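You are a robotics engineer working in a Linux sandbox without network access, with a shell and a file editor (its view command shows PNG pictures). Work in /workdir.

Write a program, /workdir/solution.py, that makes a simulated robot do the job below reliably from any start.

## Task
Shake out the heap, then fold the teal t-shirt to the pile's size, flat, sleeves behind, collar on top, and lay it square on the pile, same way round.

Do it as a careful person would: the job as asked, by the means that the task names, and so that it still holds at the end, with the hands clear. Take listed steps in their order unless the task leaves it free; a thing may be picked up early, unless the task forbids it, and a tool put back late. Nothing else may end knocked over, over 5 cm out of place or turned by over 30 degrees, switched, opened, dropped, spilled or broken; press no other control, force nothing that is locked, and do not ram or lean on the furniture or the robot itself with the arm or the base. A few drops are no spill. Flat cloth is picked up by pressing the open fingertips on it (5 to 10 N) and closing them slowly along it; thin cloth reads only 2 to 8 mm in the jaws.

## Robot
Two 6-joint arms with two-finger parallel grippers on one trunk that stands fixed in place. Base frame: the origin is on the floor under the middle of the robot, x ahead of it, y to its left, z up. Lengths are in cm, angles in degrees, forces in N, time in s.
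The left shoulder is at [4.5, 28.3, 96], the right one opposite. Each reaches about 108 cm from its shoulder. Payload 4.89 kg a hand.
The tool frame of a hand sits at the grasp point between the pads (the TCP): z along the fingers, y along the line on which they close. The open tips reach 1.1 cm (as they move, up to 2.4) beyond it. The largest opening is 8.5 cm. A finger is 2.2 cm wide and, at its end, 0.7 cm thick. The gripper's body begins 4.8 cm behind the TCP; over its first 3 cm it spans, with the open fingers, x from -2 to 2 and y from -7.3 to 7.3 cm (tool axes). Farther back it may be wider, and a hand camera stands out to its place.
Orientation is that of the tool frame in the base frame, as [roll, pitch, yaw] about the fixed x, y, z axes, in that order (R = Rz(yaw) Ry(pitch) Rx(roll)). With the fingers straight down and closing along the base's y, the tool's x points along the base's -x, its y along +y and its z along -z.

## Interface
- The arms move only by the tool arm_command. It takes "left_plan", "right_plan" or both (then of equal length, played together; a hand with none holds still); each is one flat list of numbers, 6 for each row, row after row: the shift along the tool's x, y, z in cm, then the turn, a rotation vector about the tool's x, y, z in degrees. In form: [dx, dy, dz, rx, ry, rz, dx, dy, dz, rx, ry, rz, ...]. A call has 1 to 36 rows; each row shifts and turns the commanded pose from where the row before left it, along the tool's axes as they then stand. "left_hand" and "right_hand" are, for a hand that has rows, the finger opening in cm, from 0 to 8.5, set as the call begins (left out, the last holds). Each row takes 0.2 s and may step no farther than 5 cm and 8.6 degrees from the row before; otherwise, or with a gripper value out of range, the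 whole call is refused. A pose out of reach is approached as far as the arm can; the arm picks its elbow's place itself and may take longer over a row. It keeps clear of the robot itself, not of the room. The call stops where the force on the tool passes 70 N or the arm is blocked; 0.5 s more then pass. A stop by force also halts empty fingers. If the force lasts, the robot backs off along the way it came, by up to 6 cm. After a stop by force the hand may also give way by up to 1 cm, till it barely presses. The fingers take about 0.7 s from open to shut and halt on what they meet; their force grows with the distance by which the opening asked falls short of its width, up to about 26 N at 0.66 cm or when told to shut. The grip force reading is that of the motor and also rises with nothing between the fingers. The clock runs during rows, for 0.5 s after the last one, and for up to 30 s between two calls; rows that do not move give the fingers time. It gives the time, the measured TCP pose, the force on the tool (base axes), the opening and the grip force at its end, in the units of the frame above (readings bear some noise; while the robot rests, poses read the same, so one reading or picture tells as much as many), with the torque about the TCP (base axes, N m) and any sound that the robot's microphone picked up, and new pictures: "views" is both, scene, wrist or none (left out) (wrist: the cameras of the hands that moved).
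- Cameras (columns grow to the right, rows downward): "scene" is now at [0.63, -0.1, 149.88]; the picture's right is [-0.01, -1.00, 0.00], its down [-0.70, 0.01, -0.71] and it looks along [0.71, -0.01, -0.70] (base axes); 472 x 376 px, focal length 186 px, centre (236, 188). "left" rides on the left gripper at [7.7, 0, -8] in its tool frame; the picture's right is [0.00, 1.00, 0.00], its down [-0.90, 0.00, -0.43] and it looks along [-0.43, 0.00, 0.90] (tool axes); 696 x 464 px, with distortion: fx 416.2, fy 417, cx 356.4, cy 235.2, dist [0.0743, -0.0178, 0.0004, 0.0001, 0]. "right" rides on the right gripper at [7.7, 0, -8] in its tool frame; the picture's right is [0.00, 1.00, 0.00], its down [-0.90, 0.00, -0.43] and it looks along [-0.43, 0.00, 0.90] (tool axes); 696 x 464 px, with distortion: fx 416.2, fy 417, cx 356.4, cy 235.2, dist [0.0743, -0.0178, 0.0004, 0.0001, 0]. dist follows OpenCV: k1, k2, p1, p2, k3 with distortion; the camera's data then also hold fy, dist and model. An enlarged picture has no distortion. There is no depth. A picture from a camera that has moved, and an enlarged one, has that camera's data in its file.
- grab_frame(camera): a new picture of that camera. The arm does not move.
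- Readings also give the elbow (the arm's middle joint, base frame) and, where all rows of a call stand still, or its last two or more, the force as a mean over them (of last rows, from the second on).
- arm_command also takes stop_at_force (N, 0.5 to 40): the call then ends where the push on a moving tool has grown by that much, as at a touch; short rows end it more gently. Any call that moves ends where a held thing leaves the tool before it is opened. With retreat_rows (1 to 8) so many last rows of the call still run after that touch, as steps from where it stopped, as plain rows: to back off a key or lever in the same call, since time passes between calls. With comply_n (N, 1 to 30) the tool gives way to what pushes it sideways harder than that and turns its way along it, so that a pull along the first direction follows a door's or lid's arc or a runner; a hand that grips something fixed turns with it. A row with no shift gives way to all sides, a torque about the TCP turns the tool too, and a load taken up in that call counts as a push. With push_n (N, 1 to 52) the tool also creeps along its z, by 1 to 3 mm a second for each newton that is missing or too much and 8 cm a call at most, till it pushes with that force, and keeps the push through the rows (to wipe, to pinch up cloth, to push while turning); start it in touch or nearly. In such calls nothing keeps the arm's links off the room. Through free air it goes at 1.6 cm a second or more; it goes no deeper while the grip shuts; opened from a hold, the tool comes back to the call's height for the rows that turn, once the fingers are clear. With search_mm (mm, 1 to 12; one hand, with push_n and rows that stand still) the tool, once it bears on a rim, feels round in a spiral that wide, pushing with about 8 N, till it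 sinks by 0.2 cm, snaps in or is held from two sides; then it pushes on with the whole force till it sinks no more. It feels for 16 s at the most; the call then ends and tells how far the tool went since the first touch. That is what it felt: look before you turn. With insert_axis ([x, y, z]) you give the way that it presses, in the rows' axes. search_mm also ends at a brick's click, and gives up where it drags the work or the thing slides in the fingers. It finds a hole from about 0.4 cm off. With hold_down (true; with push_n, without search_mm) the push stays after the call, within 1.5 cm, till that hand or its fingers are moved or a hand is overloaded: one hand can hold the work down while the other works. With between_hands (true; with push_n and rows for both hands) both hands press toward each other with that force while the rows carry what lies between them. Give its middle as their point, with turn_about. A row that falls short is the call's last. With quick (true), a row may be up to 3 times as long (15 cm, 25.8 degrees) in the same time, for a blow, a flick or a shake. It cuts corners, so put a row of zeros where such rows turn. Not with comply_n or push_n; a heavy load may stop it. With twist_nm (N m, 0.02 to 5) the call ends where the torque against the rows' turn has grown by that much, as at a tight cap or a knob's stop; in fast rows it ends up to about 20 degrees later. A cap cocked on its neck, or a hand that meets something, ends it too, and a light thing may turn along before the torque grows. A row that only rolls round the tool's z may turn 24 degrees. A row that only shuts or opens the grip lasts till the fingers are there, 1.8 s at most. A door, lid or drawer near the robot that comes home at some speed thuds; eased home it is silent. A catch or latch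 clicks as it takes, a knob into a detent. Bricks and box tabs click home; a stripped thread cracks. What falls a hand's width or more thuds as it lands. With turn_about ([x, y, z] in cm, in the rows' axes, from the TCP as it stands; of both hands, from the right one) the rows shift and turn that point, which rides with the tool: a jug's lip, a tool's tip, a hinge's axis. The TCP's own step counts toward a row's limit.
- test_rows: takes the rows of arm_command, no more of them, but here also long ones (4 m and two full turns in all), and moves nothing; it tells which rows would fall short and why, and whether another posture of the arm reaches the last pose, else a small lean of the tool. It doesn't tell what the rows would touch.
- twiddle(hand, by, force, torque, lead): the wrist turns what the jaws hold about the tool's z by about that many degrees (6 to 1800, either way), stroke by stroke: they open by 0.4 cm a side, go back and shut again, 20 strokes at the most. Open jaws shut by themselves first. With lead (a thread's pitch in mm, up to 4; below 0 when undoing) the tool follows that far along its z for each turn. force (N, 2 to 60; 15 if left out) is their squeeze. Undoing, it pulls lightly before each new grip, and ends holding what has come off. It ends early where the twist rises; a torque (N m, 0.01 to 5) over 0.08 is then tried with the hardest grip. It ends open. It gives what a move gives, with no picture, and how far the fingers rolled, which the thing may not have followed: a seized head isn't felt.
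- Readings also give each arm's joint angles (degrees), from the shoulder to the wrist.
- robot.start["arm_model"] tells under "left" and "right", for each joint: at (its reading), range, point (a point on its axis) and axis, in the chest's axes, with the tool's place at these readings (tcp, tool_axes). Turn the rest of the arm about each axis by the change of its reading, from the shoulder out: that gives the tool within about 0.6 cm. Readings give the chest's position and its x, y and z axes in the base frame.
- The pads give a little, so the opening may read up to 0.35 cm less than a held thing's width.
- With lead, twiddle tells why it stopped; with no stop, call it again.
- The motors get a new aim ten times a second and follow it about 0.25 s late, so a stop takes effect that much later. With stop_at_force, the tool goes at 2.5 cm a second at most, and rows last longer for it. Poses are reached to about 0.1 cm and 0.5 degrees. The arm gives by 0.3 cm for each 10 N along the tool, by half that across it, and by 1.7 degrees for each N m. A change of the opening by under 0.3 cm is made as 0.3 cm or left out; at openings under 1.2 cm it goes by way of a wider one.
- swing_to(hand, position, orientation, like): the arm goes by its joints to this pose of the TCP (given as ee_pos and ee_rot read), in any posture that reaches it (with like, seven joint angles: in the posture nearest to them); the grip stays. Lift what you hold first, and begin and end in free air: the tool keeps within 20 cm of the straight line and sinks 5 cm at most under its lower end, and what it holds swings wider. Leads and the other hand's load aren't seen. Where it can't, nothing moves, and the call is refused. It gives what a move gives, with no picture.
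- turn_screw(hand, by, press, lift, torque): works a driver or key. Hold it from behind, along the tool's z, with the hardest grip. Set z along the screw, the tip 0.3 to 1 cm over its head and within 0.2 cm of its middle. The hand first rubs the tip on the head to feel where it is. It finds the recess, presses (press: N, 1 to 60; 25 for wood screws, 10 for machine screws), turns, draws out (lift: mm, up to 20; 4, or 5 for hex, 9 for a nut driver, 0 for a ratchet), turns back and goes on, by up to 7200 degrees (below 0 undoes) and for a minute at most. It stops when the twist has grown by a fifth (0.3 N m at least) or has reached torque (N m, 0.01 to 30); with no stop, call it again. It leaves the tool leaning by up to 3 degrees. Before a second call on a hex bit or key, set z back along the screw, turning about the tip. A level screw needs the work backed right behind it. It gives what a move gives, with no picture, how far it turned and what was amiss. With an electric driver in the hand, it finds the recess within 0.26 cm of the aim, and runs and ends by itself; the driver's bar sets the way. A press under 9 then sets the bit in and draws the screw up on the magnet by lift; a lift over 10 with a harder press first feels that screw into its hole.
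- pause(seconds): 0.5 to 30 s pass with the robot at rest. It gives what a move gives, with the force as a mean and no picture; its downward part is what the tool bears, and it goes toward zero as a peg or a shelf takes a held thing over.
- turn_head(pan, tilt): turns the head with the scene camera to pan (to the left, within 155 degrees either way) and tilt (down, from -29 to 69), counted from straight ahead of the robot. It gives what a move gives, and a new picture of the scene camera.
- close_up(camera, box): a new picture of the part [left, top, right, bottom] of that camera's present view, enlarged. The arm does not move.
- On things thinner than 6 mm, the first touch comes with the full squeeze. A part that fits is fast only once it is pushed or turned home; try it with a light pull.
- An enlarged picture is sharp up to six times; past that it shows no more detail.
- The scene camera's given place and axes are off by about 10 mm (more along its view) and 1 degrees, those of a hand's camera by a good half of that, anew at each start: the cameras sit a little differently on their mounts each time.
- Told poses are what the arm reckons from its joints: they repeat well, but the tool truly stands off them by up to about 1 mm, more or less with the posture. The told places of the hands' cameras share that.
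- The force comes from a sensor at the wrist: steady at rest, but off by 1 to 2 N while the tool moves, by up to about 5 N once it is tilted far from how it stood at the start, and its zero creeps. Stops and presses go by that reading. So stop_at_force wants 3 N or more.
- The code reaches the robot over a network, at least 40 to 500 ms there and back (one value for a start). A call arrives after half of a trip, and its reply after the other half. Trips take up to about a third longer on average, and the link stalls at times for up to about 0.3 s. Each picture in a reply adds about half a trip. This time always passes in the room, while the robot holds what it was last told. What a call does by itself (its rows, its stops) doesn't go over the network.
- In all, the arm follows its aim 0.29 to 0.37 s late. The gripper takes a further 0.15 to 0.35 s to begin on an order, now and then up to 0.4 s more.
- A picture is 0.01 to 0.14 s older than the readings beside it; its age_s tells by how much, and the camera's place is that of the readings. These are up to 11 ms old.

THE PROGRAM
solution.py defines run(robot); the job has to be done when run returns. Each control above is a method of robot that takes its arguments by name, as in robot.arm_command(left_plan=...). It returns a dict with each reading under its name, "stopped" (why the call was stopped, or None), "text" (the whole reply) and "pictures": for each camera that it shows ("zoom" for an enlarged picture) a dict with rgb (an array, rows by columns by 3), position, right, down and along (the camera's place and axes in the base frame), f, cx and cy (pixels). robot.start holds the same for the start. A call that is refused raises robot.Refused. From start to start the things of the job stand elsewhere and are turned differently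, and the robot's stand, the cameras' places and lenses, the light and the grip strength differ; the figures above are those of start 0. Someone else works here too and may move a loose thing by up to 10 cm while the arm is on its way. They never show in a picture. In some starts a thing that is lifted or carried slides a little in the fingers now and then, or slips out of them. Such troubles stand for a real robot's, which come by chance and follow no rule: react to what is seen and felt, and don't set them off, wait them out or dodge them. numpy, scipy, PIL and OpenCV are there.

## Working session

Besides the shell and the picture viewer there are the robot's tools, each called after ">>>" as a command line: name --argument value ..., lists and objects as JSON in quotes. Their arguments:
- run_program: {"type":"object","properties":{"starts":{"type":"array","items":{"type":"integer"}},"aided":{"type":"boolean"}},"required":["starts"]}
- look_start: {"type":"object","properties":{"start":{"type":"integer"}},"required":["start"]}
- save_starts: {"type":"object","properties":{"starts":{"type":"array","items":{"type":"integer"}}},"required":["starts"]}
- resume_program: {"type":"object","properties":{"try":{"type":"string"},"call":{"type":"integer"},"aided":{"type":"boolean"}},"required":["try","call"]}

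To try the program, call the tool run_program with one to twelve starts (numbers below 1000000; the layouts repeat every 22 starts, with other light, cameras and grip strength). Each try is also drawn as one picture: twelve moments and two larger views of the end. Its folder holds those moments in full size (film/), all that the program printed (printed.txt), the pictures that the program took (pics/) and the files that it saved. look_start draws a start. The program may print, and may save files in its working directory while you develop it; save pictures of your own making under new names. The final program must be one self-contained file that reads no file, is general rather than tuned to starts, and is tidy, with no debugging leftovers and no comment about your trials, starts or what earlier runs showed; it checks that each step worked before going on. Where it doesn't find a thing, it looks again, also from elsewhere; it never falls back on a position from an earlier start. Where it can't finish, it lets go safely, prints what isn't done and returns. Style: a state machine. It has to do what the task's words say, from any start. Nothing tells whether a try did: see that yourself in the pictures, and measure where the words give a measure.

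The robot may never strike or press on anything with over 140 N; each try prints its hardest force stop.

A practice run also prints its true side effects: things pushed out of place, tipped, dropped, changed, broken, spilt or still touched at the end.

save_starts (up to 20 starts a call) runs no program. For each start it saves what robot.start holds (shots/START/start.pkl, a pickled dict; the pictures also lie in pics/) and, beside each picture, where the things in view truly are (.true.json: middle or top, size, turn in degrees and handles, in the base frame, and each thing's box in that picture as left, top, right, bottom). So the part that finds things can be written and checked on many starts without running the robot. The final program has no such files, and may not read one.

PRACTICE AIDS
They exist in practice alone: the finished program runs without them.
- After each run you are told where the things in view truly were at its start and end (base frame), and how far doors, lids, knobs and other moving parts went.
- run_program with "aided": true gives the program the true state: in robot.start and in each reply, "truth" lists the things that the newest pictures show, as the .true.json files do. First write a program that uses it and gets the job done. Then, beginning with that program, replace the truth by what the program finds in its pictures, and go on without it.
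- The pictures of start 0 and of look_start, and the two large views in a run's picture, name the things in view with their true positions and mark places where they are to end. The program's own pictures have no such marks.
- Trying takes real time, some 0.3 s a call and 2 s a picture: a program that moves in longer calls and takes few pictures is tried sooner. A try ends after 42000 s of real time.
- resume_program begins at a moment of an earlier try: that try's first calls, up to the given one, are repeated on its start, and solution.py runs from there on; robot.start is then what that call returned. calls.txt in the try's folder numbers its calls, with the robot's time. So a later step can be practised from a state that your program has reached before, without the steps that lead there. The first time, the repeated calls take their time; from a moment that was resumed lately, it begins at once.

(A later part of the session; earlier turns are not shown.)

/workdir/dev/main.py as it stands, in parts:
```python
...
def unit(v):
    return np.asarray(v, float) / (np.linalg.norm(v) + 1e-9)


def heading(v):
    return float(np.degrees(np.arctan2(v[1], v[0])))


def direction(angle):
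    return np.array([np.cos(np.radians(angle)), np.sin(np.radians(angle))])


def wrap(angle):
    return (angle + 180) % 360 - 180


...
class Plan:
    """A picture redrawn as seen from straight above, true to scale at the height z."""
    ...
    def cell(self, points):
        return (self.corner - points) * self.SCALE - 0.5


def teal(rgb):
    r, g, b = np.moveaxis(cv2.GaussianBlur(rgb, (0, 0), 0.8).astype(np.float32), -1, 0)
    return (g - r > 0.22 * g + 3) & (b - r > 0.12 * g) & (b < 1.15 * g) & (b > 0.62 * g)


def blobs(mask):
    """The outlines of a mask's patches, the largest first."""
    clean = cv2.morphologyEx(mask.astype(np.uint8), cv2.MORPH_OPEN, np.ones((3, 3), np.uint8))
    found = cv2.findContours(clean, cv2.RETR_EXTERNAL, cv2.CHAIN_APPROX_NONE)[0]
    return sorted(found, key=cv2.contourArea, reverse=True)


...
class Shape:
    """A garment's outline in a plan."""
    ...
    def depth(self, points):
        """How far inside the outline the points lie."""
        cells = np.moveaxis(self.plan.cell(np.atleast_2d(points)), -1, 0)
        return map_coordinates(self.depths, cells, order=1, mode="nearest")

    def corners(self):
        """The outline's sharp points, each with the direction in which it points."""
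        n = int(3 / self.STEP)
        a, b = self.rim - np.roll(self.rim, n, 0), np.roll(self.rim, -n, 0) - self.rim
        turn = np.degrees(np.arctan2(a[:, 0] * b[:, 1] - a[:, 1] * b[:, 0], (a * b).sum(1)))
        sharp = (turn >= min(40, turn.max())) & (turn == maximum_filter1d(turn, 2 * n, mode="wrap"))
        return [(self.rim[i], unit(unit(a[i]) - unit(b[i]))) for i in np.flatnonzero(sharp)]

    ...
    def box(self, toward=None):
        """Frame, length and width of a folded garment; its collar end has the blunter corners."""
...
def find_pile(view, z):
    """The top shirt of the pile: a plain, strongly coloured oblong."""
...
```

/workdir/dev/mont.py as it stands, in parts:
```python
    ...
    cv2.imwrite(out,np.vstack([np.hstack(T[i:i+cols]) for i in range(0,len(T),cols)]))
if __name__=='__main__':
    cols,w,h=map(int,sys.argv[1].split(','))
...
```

View /workdir/pics/m.png

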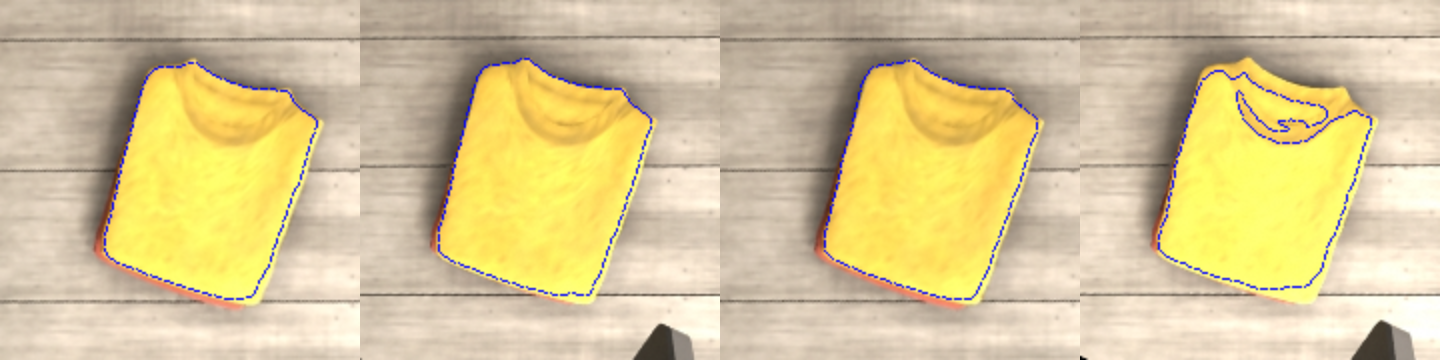

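```bash
cd /workdir; cp dev/main.py dev/main_019.py; cat > dev/t10.py <<'E'
import sys,json,cv2,numpy as np,glob,re
sys.path.insert(0,'dev'); from main import *
def load(p):
    v=json.load(open(p[:-4]+'.json')); v={k:(np.array(x) if isinstance(x,list) else x) for k,x in v.items()}; v['rgb']=cv2.imread(p)[...,::-1].copy(); return v
def tints(rgb):
    hue, saturation, value = np.moveaxis(
        cv2.cvtColor(cv2.GaussianBlur(rgb, (0, 0), 0.8), cv2.COLOR_RGB2HSV).astype(int), -1, 0)
    return 2 * hue, saturation * (value > 45) * ~teal(rgb)
def fp(view,z):
    plan = Plan(view, z)
    hue, saturation = tints(plan.rgb)
    for blob in blobs(saturation > 115)[:4]:
        if cv2.contourArea(blob) < 150 * plan.SCALE ** 2:
            break
        depths = Shape(plan, blob).depths
        inner, around = depths > 1, abs(depths + 3) < 1
        strong = saturation > (np.median(saturation[inner]) + np.median(saturation[around])) / 2
        same = abs(wrap(hue - np.median(hue[inner]))) < 23
        for top in blobs(strong & same & (depths > -3))[:1]:
            shape = Shape(plan, top)
            _, length, width = shape.box()
            if shape.area > max(200, 0.82 * length * width) and 1.05 < length / width < 1.5:
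                shape.info=(np.median(hue[inner]),np.median(saturation[inner]),np.median(saturation[around]))
                return shape
T=[];R=[]
for r in sorted(glob.glob('runs/*_start*')):
    fs=[f for f in sorted(glob.glob(r+'/pics/*_right.png')) if abs(json.load(open(f[:-4]+'.json'))['along'][2]+1)<0.01 and json.load(open(f[:-4]+'.json'))['position'][1]<-20]
    out=[]
    for f in fs[1:5]:
        v=load(f); a=find_pile(v,76.2); b=fp(v,76.2)
        out.append(' '.join('none' if s is None else '%.1f/%.1f'%s.box()[1:] for s in (a,b)))
        if a and b: R.append([*a.box()[1:],*b.box()[1:]])
    if out and b:
        print(r[5:],' | '.join(out),b.info)
        if '019' in r:
            im=b.plan.rgb.copy()
            for q in b.plan.cell(b.rim): im[int(q[0]),int(q[1])]=(0,0,255)
            T.append(cv2.resize(cv2.getRectSubPix(im,(170,170),tuple(map(float,b.plan.cell(b.middle)[::-1]))),None,fx=1.5,fy=1.5)[...,::-1])
print(np.mean(R,0),np.std(R,0))
while len(T)%6: T.append(T[0]*0)
cv2.imwrite('pics/m.png',np.vstack([np.hstack(T[i:i+6]) for i in range(0,len(T),6)]))
E
python3 dev/t10.py; python3 - <<'E'
import pickle,glob,json
s=pickle.load(open(sorted(glob.glob('/workdir/shots/*/start.pkl'))[0],'rb'))
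print([ (j['range']) for j in (s['arm_model']['right']['joints'] if 'joints' in s['arm_model']['right'] else [])] or s['arm_model']['right'])
for f in sorted(glob.glob('/workdir/shots/0/pics/*.true.json')): print(f,open(f).read()[:1500])
E
```

```text
015_start14 21.6/18.0 22.0/18.0 | 21.6/17.9 21.6/17.9 | 21.6/17.9 21.6/18.0 (np.float64(40.0), np.float64(179.0), np.float64(61.0))
015_start15 21.9/18.0 22.2/18.1 | 21.7/17.8 21.8/18.0 | 21.7/17.8 21.9/17.9 (np.float64(42.0), np.float64(174.0), np.float64(44.0))
015_start20 22.3/18.3 22.6/18.6 | 22.7/18.6 22.9/18.8 | 22.6/18.6 22.9/18.8 (np.float64(42.0), np.float64(170.0), np.float64(35.0))
015_start7 21.8/18.0 22.2/18.3 | 21.8/17.9 22.1/18.2 | 21.8/17.9 22.0/18.2 (np.float64(44.0), np.float64(165.0), np.float64(28.0))
016_start14 21.6/18.0 22.0/18.1 | 21.6/17.9 21.7/17.9 | 21.6/17.9 21.7/17.9 (np.float64(40.0), np.float64(179.0), np.float64(61.0))
016_start15 21.9/17.9 22.3/18.2 | 21.7/17.8 21.8/17.9 | 21.7/17.8 21.8/18.0 (np.float64(42.0), np.float64(174.0), np.float64(44.0))
016_start20 22.3/18.3 22.7/18.6 | 22.7/18.6 22.9/18.8 | 22.6/18.6 22.9/18.8 (np.float64(42.0), np.float64(170.0), np.float64(35.0))
016_start7 21.8/18.0 22.2/18.3 | 21.9/17.9 22.1/18.2 | 21.7/17.9 22.1/18.2 (np.float64(44.0), np.float64(165.0), np.float64(27.0))
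017_start0 22.6/18.6 22.9/18.7 | 22.8/18.7 22.9/18.7 | 22.6/18.6 23.0/18.7 | 22.8/18.7 22.8/18.8 (np.float64(40.0), np.float64(179.0), np.float64(59.0))
017_start1 21.8/18.1 22.2/18.4 | 21.8/18.0 22.0/18.2 | 21.7/18.1 22.1/18.4 | 21.8/18.0 22.1/18.2 (np.float64(44.0), np.float64(168.0), np.float64(32.0))
017_start10 22.3/18.5 22.7/18.6 | 22.4/18.5 22.5/18.7 (np.float64(42.0), np.float64(174.0), np.float64(49.0))
017_start11 21.8/18.0 22.3/18.4 | 21.7/17.9 22.1/18.2 | 21.8/18.0 22.2/18.3 | 21.7/17.9 22.1/18.2 (np.float64(44.0), np.float64(163.0), np.float64(25.0))
017_start2 21.9/17.9 22.4/18.2 | 21.9/17.9 22.1/18.1 (np.float64(44.0), np.float64(170.0), np.float64(39.0))
017_start3 22.0/18.1 22.4/18.4 | 21.9/18.0 22.3/18.3 (np.float64(46.0), np.float64(162.0), np.float64(20.0))
017_start4 21.9/18.0 22.3/18.3 | 21.9/18.0 22.1/18.3 (np.float64(44.0), np.float64(168.0), np.float64(36.0))
017_start5 22.0/18.2 22.4/18.5 | 22.3/18.4 22.6/18.6 (np.float64(46.0), np.float64(166.0), np.float64(30.0))
017_start6 21.4/17.7 21.8/18.0 | 21.3/17.6 21.6/17.8 | 21.4/17.8 21.8/18.0 | 21.4/17.5 21.6/17.8 (np.float64(44.0), np.float64(166.0), np.float64(33.0))
017_start7 21.8/18.0 22.3/18.3 | 21.8/17.9 22.1/18.2 | 21.8/18.0 22.3/18.3 | 21.8/17.9 22.0/18.2 (np.float64(44.0), np.float64(165.0), np.float64(28.0))
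017_start8 21.9/18.1 22.4/18.4 | 22.0/18.0 22.2/18.2 | 21.9/18.1 22.4/18.4 | 22.0/18.0 22.2/18.2 (np.float64(44.0), np.float64(167.0), np.float64(29.0))
017_start9 21.8/17.9 22.1/18.1 | 21.8/17.8 22.0/18.1 (np.float64(42.0), np.float64(171.0), np.float64(39.0))
018_start0 22.7/18.6 22.9/18.8 | 22.8/18.7 22.8/18.8 | 22.8/18.7 22.8/18.8 (np.float64(40.0), np.float64(179.0), np.float64(59.0))
018_start1 21.8/18.1 22.1/18.3 | 21.9/17.9 22.1/18.2 | 21.9/17.9 22.0/18.2 (np.float64(44.0), np.float64(168.0), np.float64(32.0))
018_start2 21.9/17.9 22.4/18.2 | 21.9/17.9 22.0/18.1 | 22.0/17.9 22.0/18.1 (np.float64(44.0), np.float64(170.0), np.float64(39.0))
019_start22 22.1/18.1 22.5/18.4 | 22.1/18.1 22.4/18.3 (np.float64(44.0), np.float64(170.0), np.float64(38.0))
019_start23 21.6/18.1 22.0/18.2 | 21.7/17.9 21.8/18.0 | 21.7/18.1 22.0/18.3 | 21.7/17.9 21.7/18.0 (np.float64(40.0), np.float64(174.0), np.float64(49.0))
019_start24 22.2/18.1 22.6/18.3 | 22.1/18.1 22.3/18.3 | 22.2/18.1 22.6/18.4 | 22.1/18.2 22.3/18.3 (np.float64(40.0), np.float64(173.0), np.float64(47.0))
019_start25 21.7/17.8 22.1/18.1 | 21.5/17.6 21.6/17.9 | 21.7/17.8 22.1/18.1 | 21.5/17.7 21.6/17.9 (np.float64(44.0), np.float64(168.0), np.float64(37.0))
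019_start26 22.0/18.2 22.3/18.5 | 22.2/18.2 22.4/18.4 | 22.1/18.2 22.3/18.5 | 22.2/18.2 22.4/18.5 (np.float64(42.0), np.float64(168.0), np.float64(38.0))
019_start27 21.8/17.8 22.2/18.4 | 21.9/18.1 22.2/18.3 | 21.9/18.1 22.2/18.4 | 20.3/17.7 22.3/18.3 (np.float64(58.0), np.float64(150.0), np.float64(43.0))
019_start28 21.8/18.1 22.3/18.2 | 21.7/18.0 21.8/18.2 | 21.9/18.1 22.3/18.3 | 21.8/18.0 21.9/18.1 (np.float64(42.0), np.float64(175.0), np.float64(53.0))
019_start29 22.2/18.4 22.5/18.5 | 22.4/18.5 22.5/18.6 (np.float64(38.0), np.float64(176.0), np.float64(53.0))
019_start30 21.8/17.9 22.0/18.1 | 21.7/17.8 21.9/18.0 | 21.8/17.9 22.1/18.1 | 21.7/17.8 21.8/18.0 (np.float64(44.0), np.float64(172.0), np.float64(40.0))
019_start31 21.7/17.8 21.9/18.0 | 21.6/17.7 21.7/17.8 (np.float64(40.0), np.float64(175.0), np.float64(52.0))
019_start32 21.3/17.7 21.8/17.9 | 21.1/17.4 21.2/17.5 | 21.4/17.7 21.8/17.9 | 21.1/17.3 21.2/17.5 (np.float64(44.0), np.float64(173.0), np.float64(48.0))
019_start33 22.0/18.1 22.3/18.4 | 22.0/18.1 22.1/18.3 | 22.0/18.1 22.2/18.3 | 22.0/18.1 22.3/18.3 (np.float64(44.0), np.float64(170.0), np.float64(37.0))
[21.89443481 18.03444401 22.17952778 18.25336695] [0.38365809 0.28018946 0.36454434 0.27089776]
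{'at': [2.48, 3.51, 0.0, 97.27, 100.8, 90.01, 2.5], 'range': [[-170.0, 170.0], [-95.0, 112.0], [0.0, 0.0], [2.0, 164.0], [-66.0, 273.0], [-170.0, 170.0], [-175.0, 175.0]], 'point': [[6.0, -42.0, 0.0], [5.4, -28.21, 0.0], [5.4, -28.21, 0.0], [8.57, -41.19, 42.42], [47.04, -39.52, 35.08], [46.49, -26.83, 35.08], [56.49, -26.4, 25.09]], 'axis': [[0.0, 0.0, 1.0], [-0.0433, 0.9991, 0.0], [0.0, 0.0, 0.0], [-0.0433, 0.9991, 0.0], [0.0433, -0.9991, 0.0], [-0.9991, -0.0433, -0.0002], [0.0003, -0.0001, -1.0]], 'slides': [False, False, False, False, False, False, False], 'tcp': [56.49, -26.4, 10.88], 'tool_axes': [[-1.0, 0.0004, -0.0003], [0.0004, 1.0, -0.0001], [0.0003, -0.0001, -1.0]]}
/workdir/shots/0/pics/000_left.true.json {"time_s": 0.0, "things": [{"name": "small teal t-shirt", "centre": [73.5, 2.5, 76.2], "corners": [[77.1, -7.9, 73.9], [85.4, 2.4, 73.2], [66.5, 12.0, 73.4], [62.6, 2.2, 74.2]], "top_z": 84.5, "own_corners": [[67.4, 2.1, 73.1], [70.9, 1.5, 73.2], [76.9, -6.7, 73.1], [68.4, 10.0, 73.1]], "lies_open": 0.21, "neck": [83.2, 0.7, 73.2], "box": [47, 113, 257, 328]}, {"name": "folded small t-shirt", "centre": [87.8, -32.7, 76.1], "size": [18.9, 22.9, 2.1], "yaw": -66.0, "tilt": 0, "foot_top_z": [75.1, 77.2]}]}
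/workdir/shots/0/pics/000_right.true.json {"time_s": 0.0, "things": [{"name": "small teal t-shirt", "centre": [73.5, 2.5, 76.2], "corners": [[77.1, -7.9, 73.9], [85.4, 2.4, 73.2], [66.5, 12.0, 73.4], [62.6, 2.2, 74.2]], "top_z": 84.5, "own_corners": [[67.4, 2.1, 73.1], [70.9, 1.5, 73.2], [76.9, -6.7, 73.1], [68.4, 10.0, 73.1]], "lies_open": 0.21, "neck": [83.2, 0.7, 73.2], "box": [512, 174, 722, 375]}, {"name": "folded small t-shirt", "centre": [87.8, -32.7, 76.1], "size": [18.9, 22.9, 2.1], "yaw": -66.0, "tilt": 0, "foot_top_z": [75.1, 77.2], "box": [190, 291, 394, 452]}]}
/workdir/shots/0/pics/000_scene.true.json {"time_s": 0.0, "things": [{"name": "small teal t-shirt", "centre": [73.5, 2.5, 76.2], "corners": [[77.1, -7.9, 73.9], [85.4, 2.4, 73.2], [66.5, 12.0, 73.4], [62.6, 2.2, 74.2]], "top_z": 84.5, "own_corners": [[67.4, 2.1, 73.1], [70.9, 1.5, 73.2], [76.9, -6.7, 73.1], [68.4, 10.0, 73.1]], "lies_open": 0.21, "neck": [83.2, 0.7, 73.2], "box": [210, 173, 248, 209]}, {"name": "folded small t-shirt", "centre": [87.8, -32.7, 76.1], "size": [18.9, 22.9, 2.1], "yaw": -66.0, "tilt": 0, "foot_top_z": [75.1, 77.2], "box": [267, 159, 310, 186]}]}
```

```bash
cd /workdir; cat > dev/t11.py <<'E'
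import sys,cv2,numpy as np,glob,os
sys.path.insert(0,'dev'); from main import *
def shape_of(f):
    p=Plan.__new__(Plan); p.corner=np.array([88,11])+Plan.SIZE/2; p.rgb=cv2.imread(f)[...,::-1].copy()
    return Shape(p,blobs(teal(p.rgb))[0])
def cuffs(self):
    points = [point for point, _ in self.corners()]
    found = []
    for a, b in zip(points, points[1:] + points[:1]):
        along = unit(b - a); inward = np.array([-along[1], along[0]])
        if 7.5 < np.linalg.norm(b - a) < 11 and abs(self.depth(np.linspace(a, b, 9))).max() < 0.8:
            sq=[self.depth(p+1.5*inward)[0] for p in (a,b)]
            for p,s in ((a,1),(b,-1)):
                line=abs(self.depth(p+np.outer(np.arange(1,8),inward))).mean()
                found.append((p,s*along,inward,line,max(np.abs(sq))))
    return found
if __name__=='__main__':
  T=[]
  for f in sorted(glob.glob('runs/01[3479]*/plan_*look*.png')):
    S=shape_of(f)
    if S.area>880 or (S.area<330 and np.random.rand()>0.1): continue
    im=S.plan.rgb[...,::-1].copy()
    for p,_ in S.corners(): cv2.circle(im,tuple(np.int32(S.plan.cell(p)[::-1])),2,(255,255,255),-1)
    for p,al,inw,line,sq in cuffs(S):
        q=tuple(np.int32(S.plan.cell(p)[::-1])); cv2.circle(im,q,4,(0,0,255),1); cv2.putText(im,'%.1f/%.1f'%(line,sq),(q[0]-10,q[1]-6),0,.36,(0,255,255),1)
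    im=cv2.getRectSubPix(im,(300,210),tuple(map(float,S.plan.cell(S.middle)[::-1])))
    cv2.putText(im,f.split('/')[1]+' '+os.path.basename(f)[5:7]+' %d'%S.area,(2,12),0,.42,(0,255,255),1); T.append(im)
  print(len(T))
  while len(T)%6: T.append(T[0]*0)
  cv2.imwrite('pics/m.png',np.vstack([np.hstack(T[i:i+6]) for i in range(0,len(T),6)]))
E
python3 dev/t11.py
```

```text
36
```

View /workdir/pics/m.png

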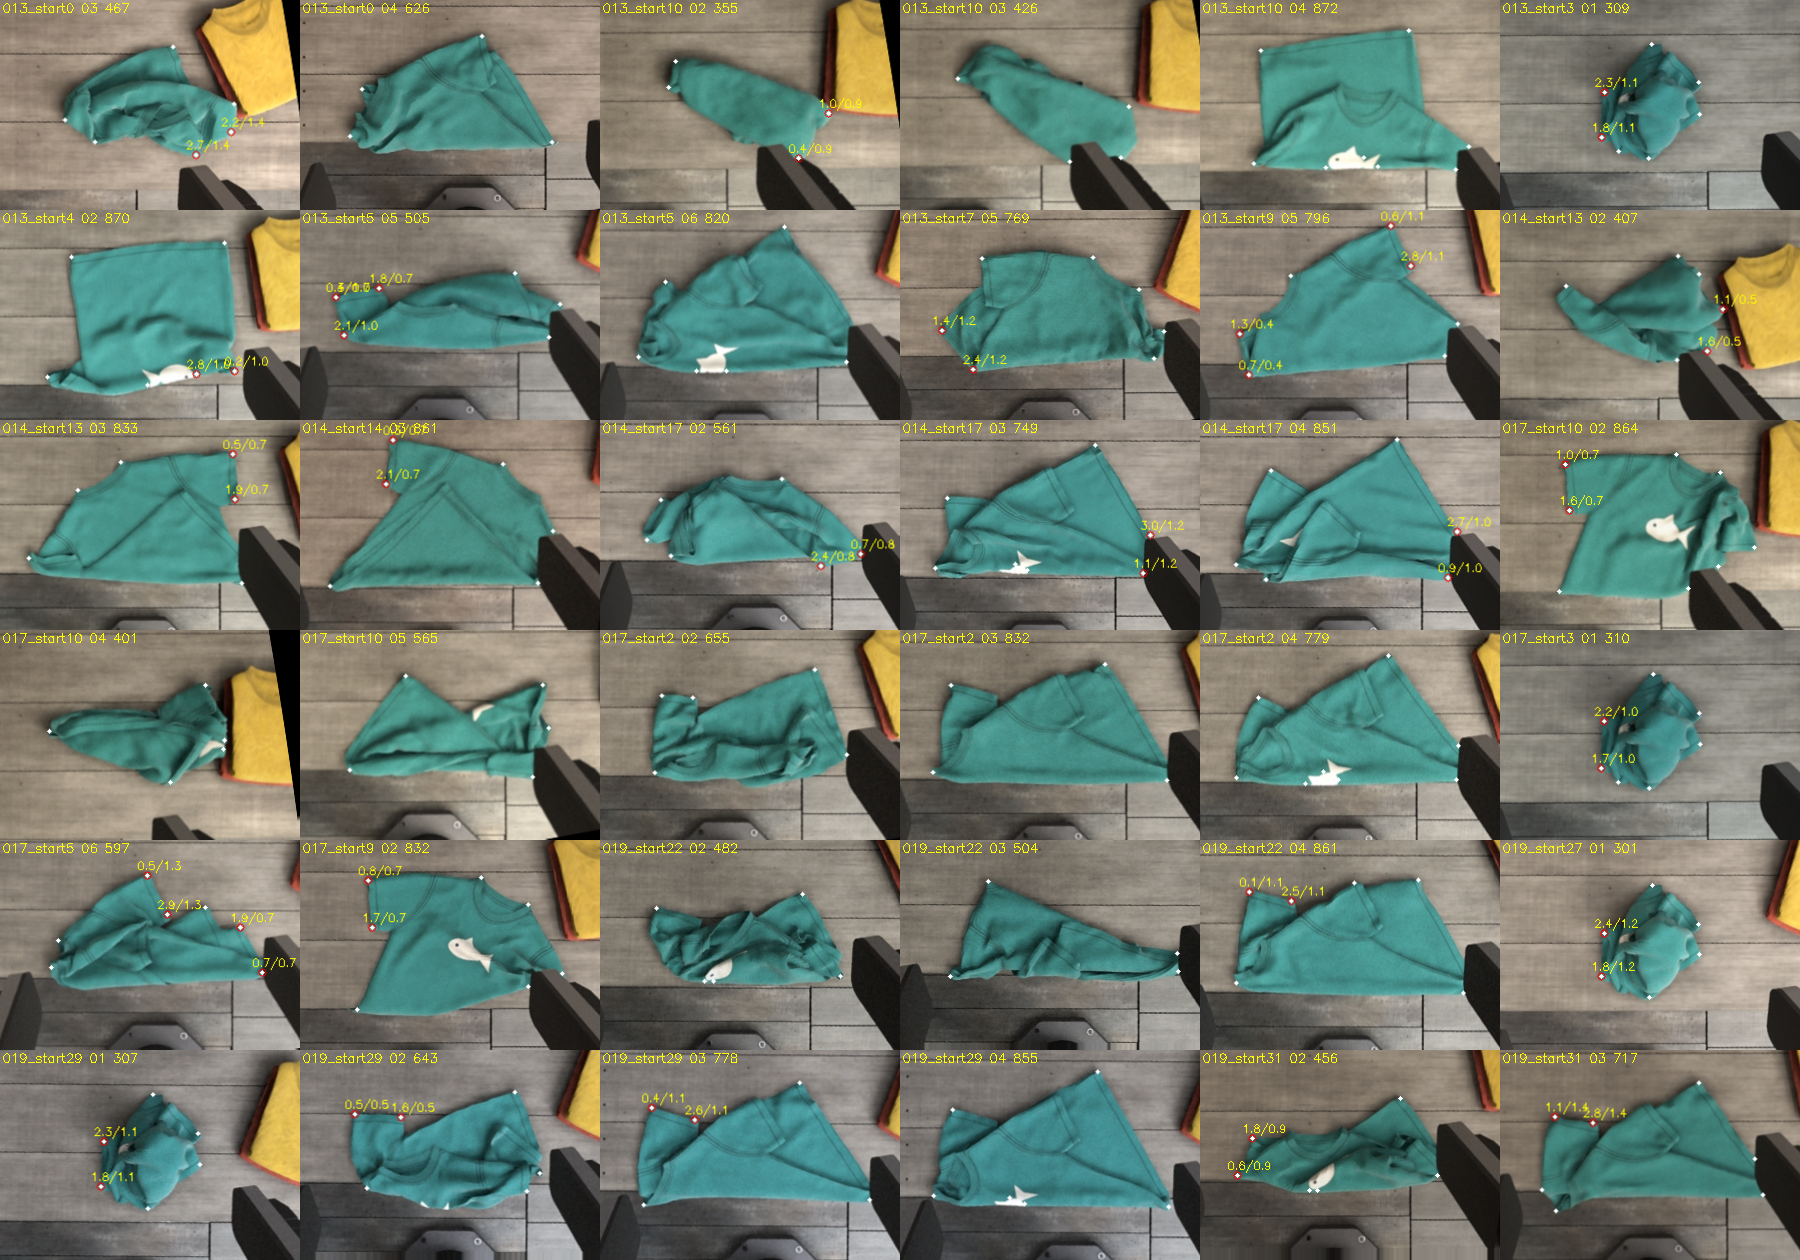

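```bash
cd /workdir; cat > dev/t12.py <<'E'
import sys,cv2,numpy as np,glob,os
sys.path.insert(0,'dev'); from main import *
from t11 import shape_of
def edges(self,point):
    i=np.argmin(np.linalg.norm(self.rim-point,axis=1)); out=[]
    for way in (1,-1):
        line=self.rim[(i+way*np.arange(2,100))%len(self.rim)]-point
        n=4
        while n<len(line)-1 and np.ptp(line[:n+1]@direction(heading(line[n]-line[0])+90))<0.7: n+=1
        out.append(line[n-1])
    return sorted(out,key=np.linalg.norm)
if __name__=='__main__':
  T=[]
  for f in sorted(glob.glob('runs/01[3479]*/plan_*look*.png')):
    S=shape_of(f)
    if S.area>880: continue
    if S.area<330:
        print(f[5:18],[(tuple(p.round(1).tolist()),[round(float(np.linalg.norm(e))) for e in edges(S,p)]) for p,o in S.corners()])
        if not f.endswith('29/plan_01_look.png'): continue
    im=S.plan.rgb[...,::-1].copy()
    for p,o in S.corners():
        e=edges(S,p); q=tuple(np.int32(S.plan.cell(p)[::-1])); cv2.circle(im,q,2,(255,255,255),-1)
        cv2.putText(im,'%d/%d %d'%(*np.round([np.linalg.norm(x) for x in e]),abs(wrap(heading(e[0])-heading(e[1])))),(q[0]-22,q[1]-6),0,.36,(0,255,255),1)
    im=cv2.getRectSubPix(im,(300,210),tuple(map(float,S.plan.cell(S.middle)[::-1])))
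    cv2.putText(im,f.split('/')[1]+' '+os.path.basename(f)[5:7]+' %d'%S.area,(2,12),0,.42,(0,255,255),1); T.append(im)
  while len(T)%6: T.append(T[0]*0)
  cv2.imwrite('pics/m.png',np.vstack([np.hstack(T[i:i+6]) for i in range(0,len(T),6)]))
E
python3 dev/t12.py | tail -26
```

```text
014_start20/p [((75.9, 11.5), [5, 10]), ((67.0, 12.3), [5, 9]), ((62.5, 3.1), [6, 9]), ((71.2, -7.4), [5, 7]), ((77.5, -7.1), [3, 9]), ((85.2, 1.8), [3, 10])]
014_start21/p [((75.8, 11.5), [5, 9]), ((66.7, 12.1), [4, 10]), ((62.7, 2.7), [7, 10]), ((71.3, -7.4), [5, 8]), ((77.7, -7.2), [3, 8]), ((85.3, 1.6), [3, 10])]
017_start0/pl [((75.6, 11.3), [5, 9]), ((66.9, 11.9), [4, 9]), ((62.7, 2.3), [7, 10]), ((71.3, -7.8), [4, 8]), ((77.2, -7.6), [3, 9]), ((85.3, 1.0), [3, 10])]
017_start1/pl [((75.8, 10.9), [5, 10]), ((66.7, 11.7), [5, 10]), ((62.5, 2.3), [7, 10]), ((71.2, -8.0), [5, 8]), ((77.6, -7.7), [3, 8]), ((85.3, 1.2), [3, 10])]
017_start10/p [((75.8, 11.4), [5, 10]), ((67.0, 12.1), [5, 9]), ((62.6, 2.6), [7, 10]), ((71.3, -7.6), [5, 8]), ((77.4, -7.4), [3, 9]), ((85.3, 1.7), [3, 10])]
017_start11/p [((75.7, 12.0), [5, 10]), ((66.8, 12.7), [5, 9]), ((62.5, 3.0), [7, 11]), ((71.4, -7.2), [5, 9]), ((77.5, -6.9), [3, 9]), ((85.3, 1.9), [3, 10])]
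017_start2/pl [((75.7, 11.3), [5, 9]), ((66.8, 11.8), [5, 9]), ((62.5, 2.5), [7, 10]), ((71.3, -7.8), [5, 8]), ((77.6, -7.5), [3, 8]), ((85.3, 1.1), [3, 9])]
017_start3/pl [((76.0, 10.3), [5, 10]), ((66.7, 11.0), [4, 10]), ((63.9, 7.6), [4, 6]), ((62.5, 1.4), [7, 11]), ((71.4, -8.8), [5, 11]), ((77.5, -8.6), [3, 9]), ((85.4, 0.6), [3, 10])]
017_start4/pl [((75.9, 11.7), [5, 10]), ((66.8, 12.2), [4, 9]), ((62.7, 2.6), [7, 10]), ((71.4, -7.4), [5, 8]), ((77.7, -7.1), [3, 8]), ((85.4, 1.9), [3, 10])]
017_start5/pl [((75.9, 10.8), [5, 10]), ((66.8, 11.4), [5, 9]), ((62.7, 2.2), [7, 10]), ((71.4, -8.0), [5, 8]), ((77.7, -7.7), [3, 8]), ((85.3, 1.3), [3, 10])]
017_start6/pl [((75.9, 11.4), [5, 10]), ((66.8, 12.1), [4, 10]), ((62.5, 2.7), [7, 10]), ((71.5, -7.6), [5, 8]), ((77.6, -7.3), [3, 9]), ((85.3, 1.7), [3, 10])]
017_start7/pl [((75.7, 11.2), [5, 9]), ((66.9, 11.8), [5, 9]), ((62.5, 2.5), [7, 9]), ((71.5, -7.9), [5, 8]), ((77.8, -7.5), [3, 8]), ((85.3, 1.2), [3, 9])]
017_start8/pl [((76.1, 11.1), [5, 10]), ((67.0, 11.8), [5, 9]), ((62.7, 2.8), [6, 9]), ((71.3, -7.6), [5, 8]), ((77.6, -7.4), [3, 9]), ((85.3, 1.5), [3, 9])]
017_start9/pl [((76.0, 10.7), [5, 10]), ((66.7, 11.4), [4, 10]), ((62.6, 2.2), [7, 10]), ((71.5, -8.2), [5, 8]), ((77.7, -7.9), [3, 8]), ((85.3, 0.8), [3, 10])]
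019_start22/p [((75.9, 11.1), [5, 10]), ((66.8, 11.6), [4, 10]), ((62.6, 2.3), [7, 10]), ((71.4, -8.0), [5, 10]), ((77.5, -7.8), [3, 9]), ((85.4, 1.2), [3, 10])]
019_start23/p [((76.0, 11.1), [5, 10]), ((67.0, 11.9), [4, 9]), ((62.7, 2.6), [7, 10]), ((71.5, -7.6), [5, 9]), ((77.2, -7.6), [3, 9]), ((85.3, 1.3), [3, 10])]
019_start24/p [((75.9, 10.7), [5, 10]), ((66.8, 11.5), [4, 9]), ((62.6, 2.0), [7, 10]), ((71.3, -8.2), [5, 8]), ((77.1, -8.0), [3, 9]), ((85.3, 1.1), [3, 10])]
019_start25/p [((75.9, 11.6), [5, 10]), ((67.0, 12.3), [4, 9]), ((62.7, 2.8), [7, 9]), ((71.6, -7.3), [5, 7]), ((77.3, -7.1), [3, 9]), ((85.3, 1.7), [3, 10])]
019_start26/p [((75.8, 11.1), [5, 10]), ((66.7, 11.6), [4, 10]), ((62.5, 2.5), [7, 10]), ((71.4, -8.0), [5, 8]), ((77.7, -7.6), [3, 8]), ((85.4, 1.4), [3, 10])]
019_start27/p [((75.6, 10.5), [5, 9]), ((67.0, 11.1), [5, 9]), ((62.7, 1.5), [7, 10]), ((71.3, -8.6), [5, 8]), ((77.5, -8.4), [3, 9]), ((85.3, 0.8), [3, 10])]
019_start28/p [((75.7, 11.4), [5, 9]), ((66.8, 12.0), [4, 9]), ((62.5, 2.7), [7, 10]), ((71.2, -7.6), [5, 8]), ((77.4, -7.5), [3, 9]), ((85.3, 1.4), [3, 10])]
019_start29/p [((75.7, 11.8), [5, 10]), ((66.8, 12.5), [5, 9]), ((62.3, 3.0), [7, 10]), ((71.2, -7.4), [5, 8]), ((77.5, -7.0), [3, 8]), ((85.2, 1.9), [3, 10])]
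019_start30/p [((75.8, 10.7), [5, 9]), ((66.7, 11.2), [4, 10]), ((62.6, 2.0), [7, 10]), ((71.5, -8.4), [5, 8]), ((77.8, -8.0), [3, 8]), ((85.4, 0.9), [3, 10])]
019_start31/p [((75.6, 11.2), [5, 9]), ((66.7, 11.9), [5, 9]), ((62.4, 2.4), [7, 10]), ((71.2, -7.8), [5, 8]), ((77.4, -7.5), [3, 9]), ((85.1, 1.4), [3, 10])]
019_start32/p [((76.0, 11.4), [5, 10]), ((66.7, 12.0), [4, 10]), ((62.7, 2.6), [7, 9]), ((71.3, -7.4), [4, 7]), ((77.2, -7.3), [3, 9]), ((85.3, 1.7), [3, 10])]
019_start33/p [((75.8, 11.1), [5, 10]), ((66.7, 11.7), [4, 10]), ((62.5, 2.1), [7, 10]), ((71.4, -8.0), [5, 8]), ((77.5, -7.8), [3, 9]), ((85.3, 1.1), [3, 10])]
```

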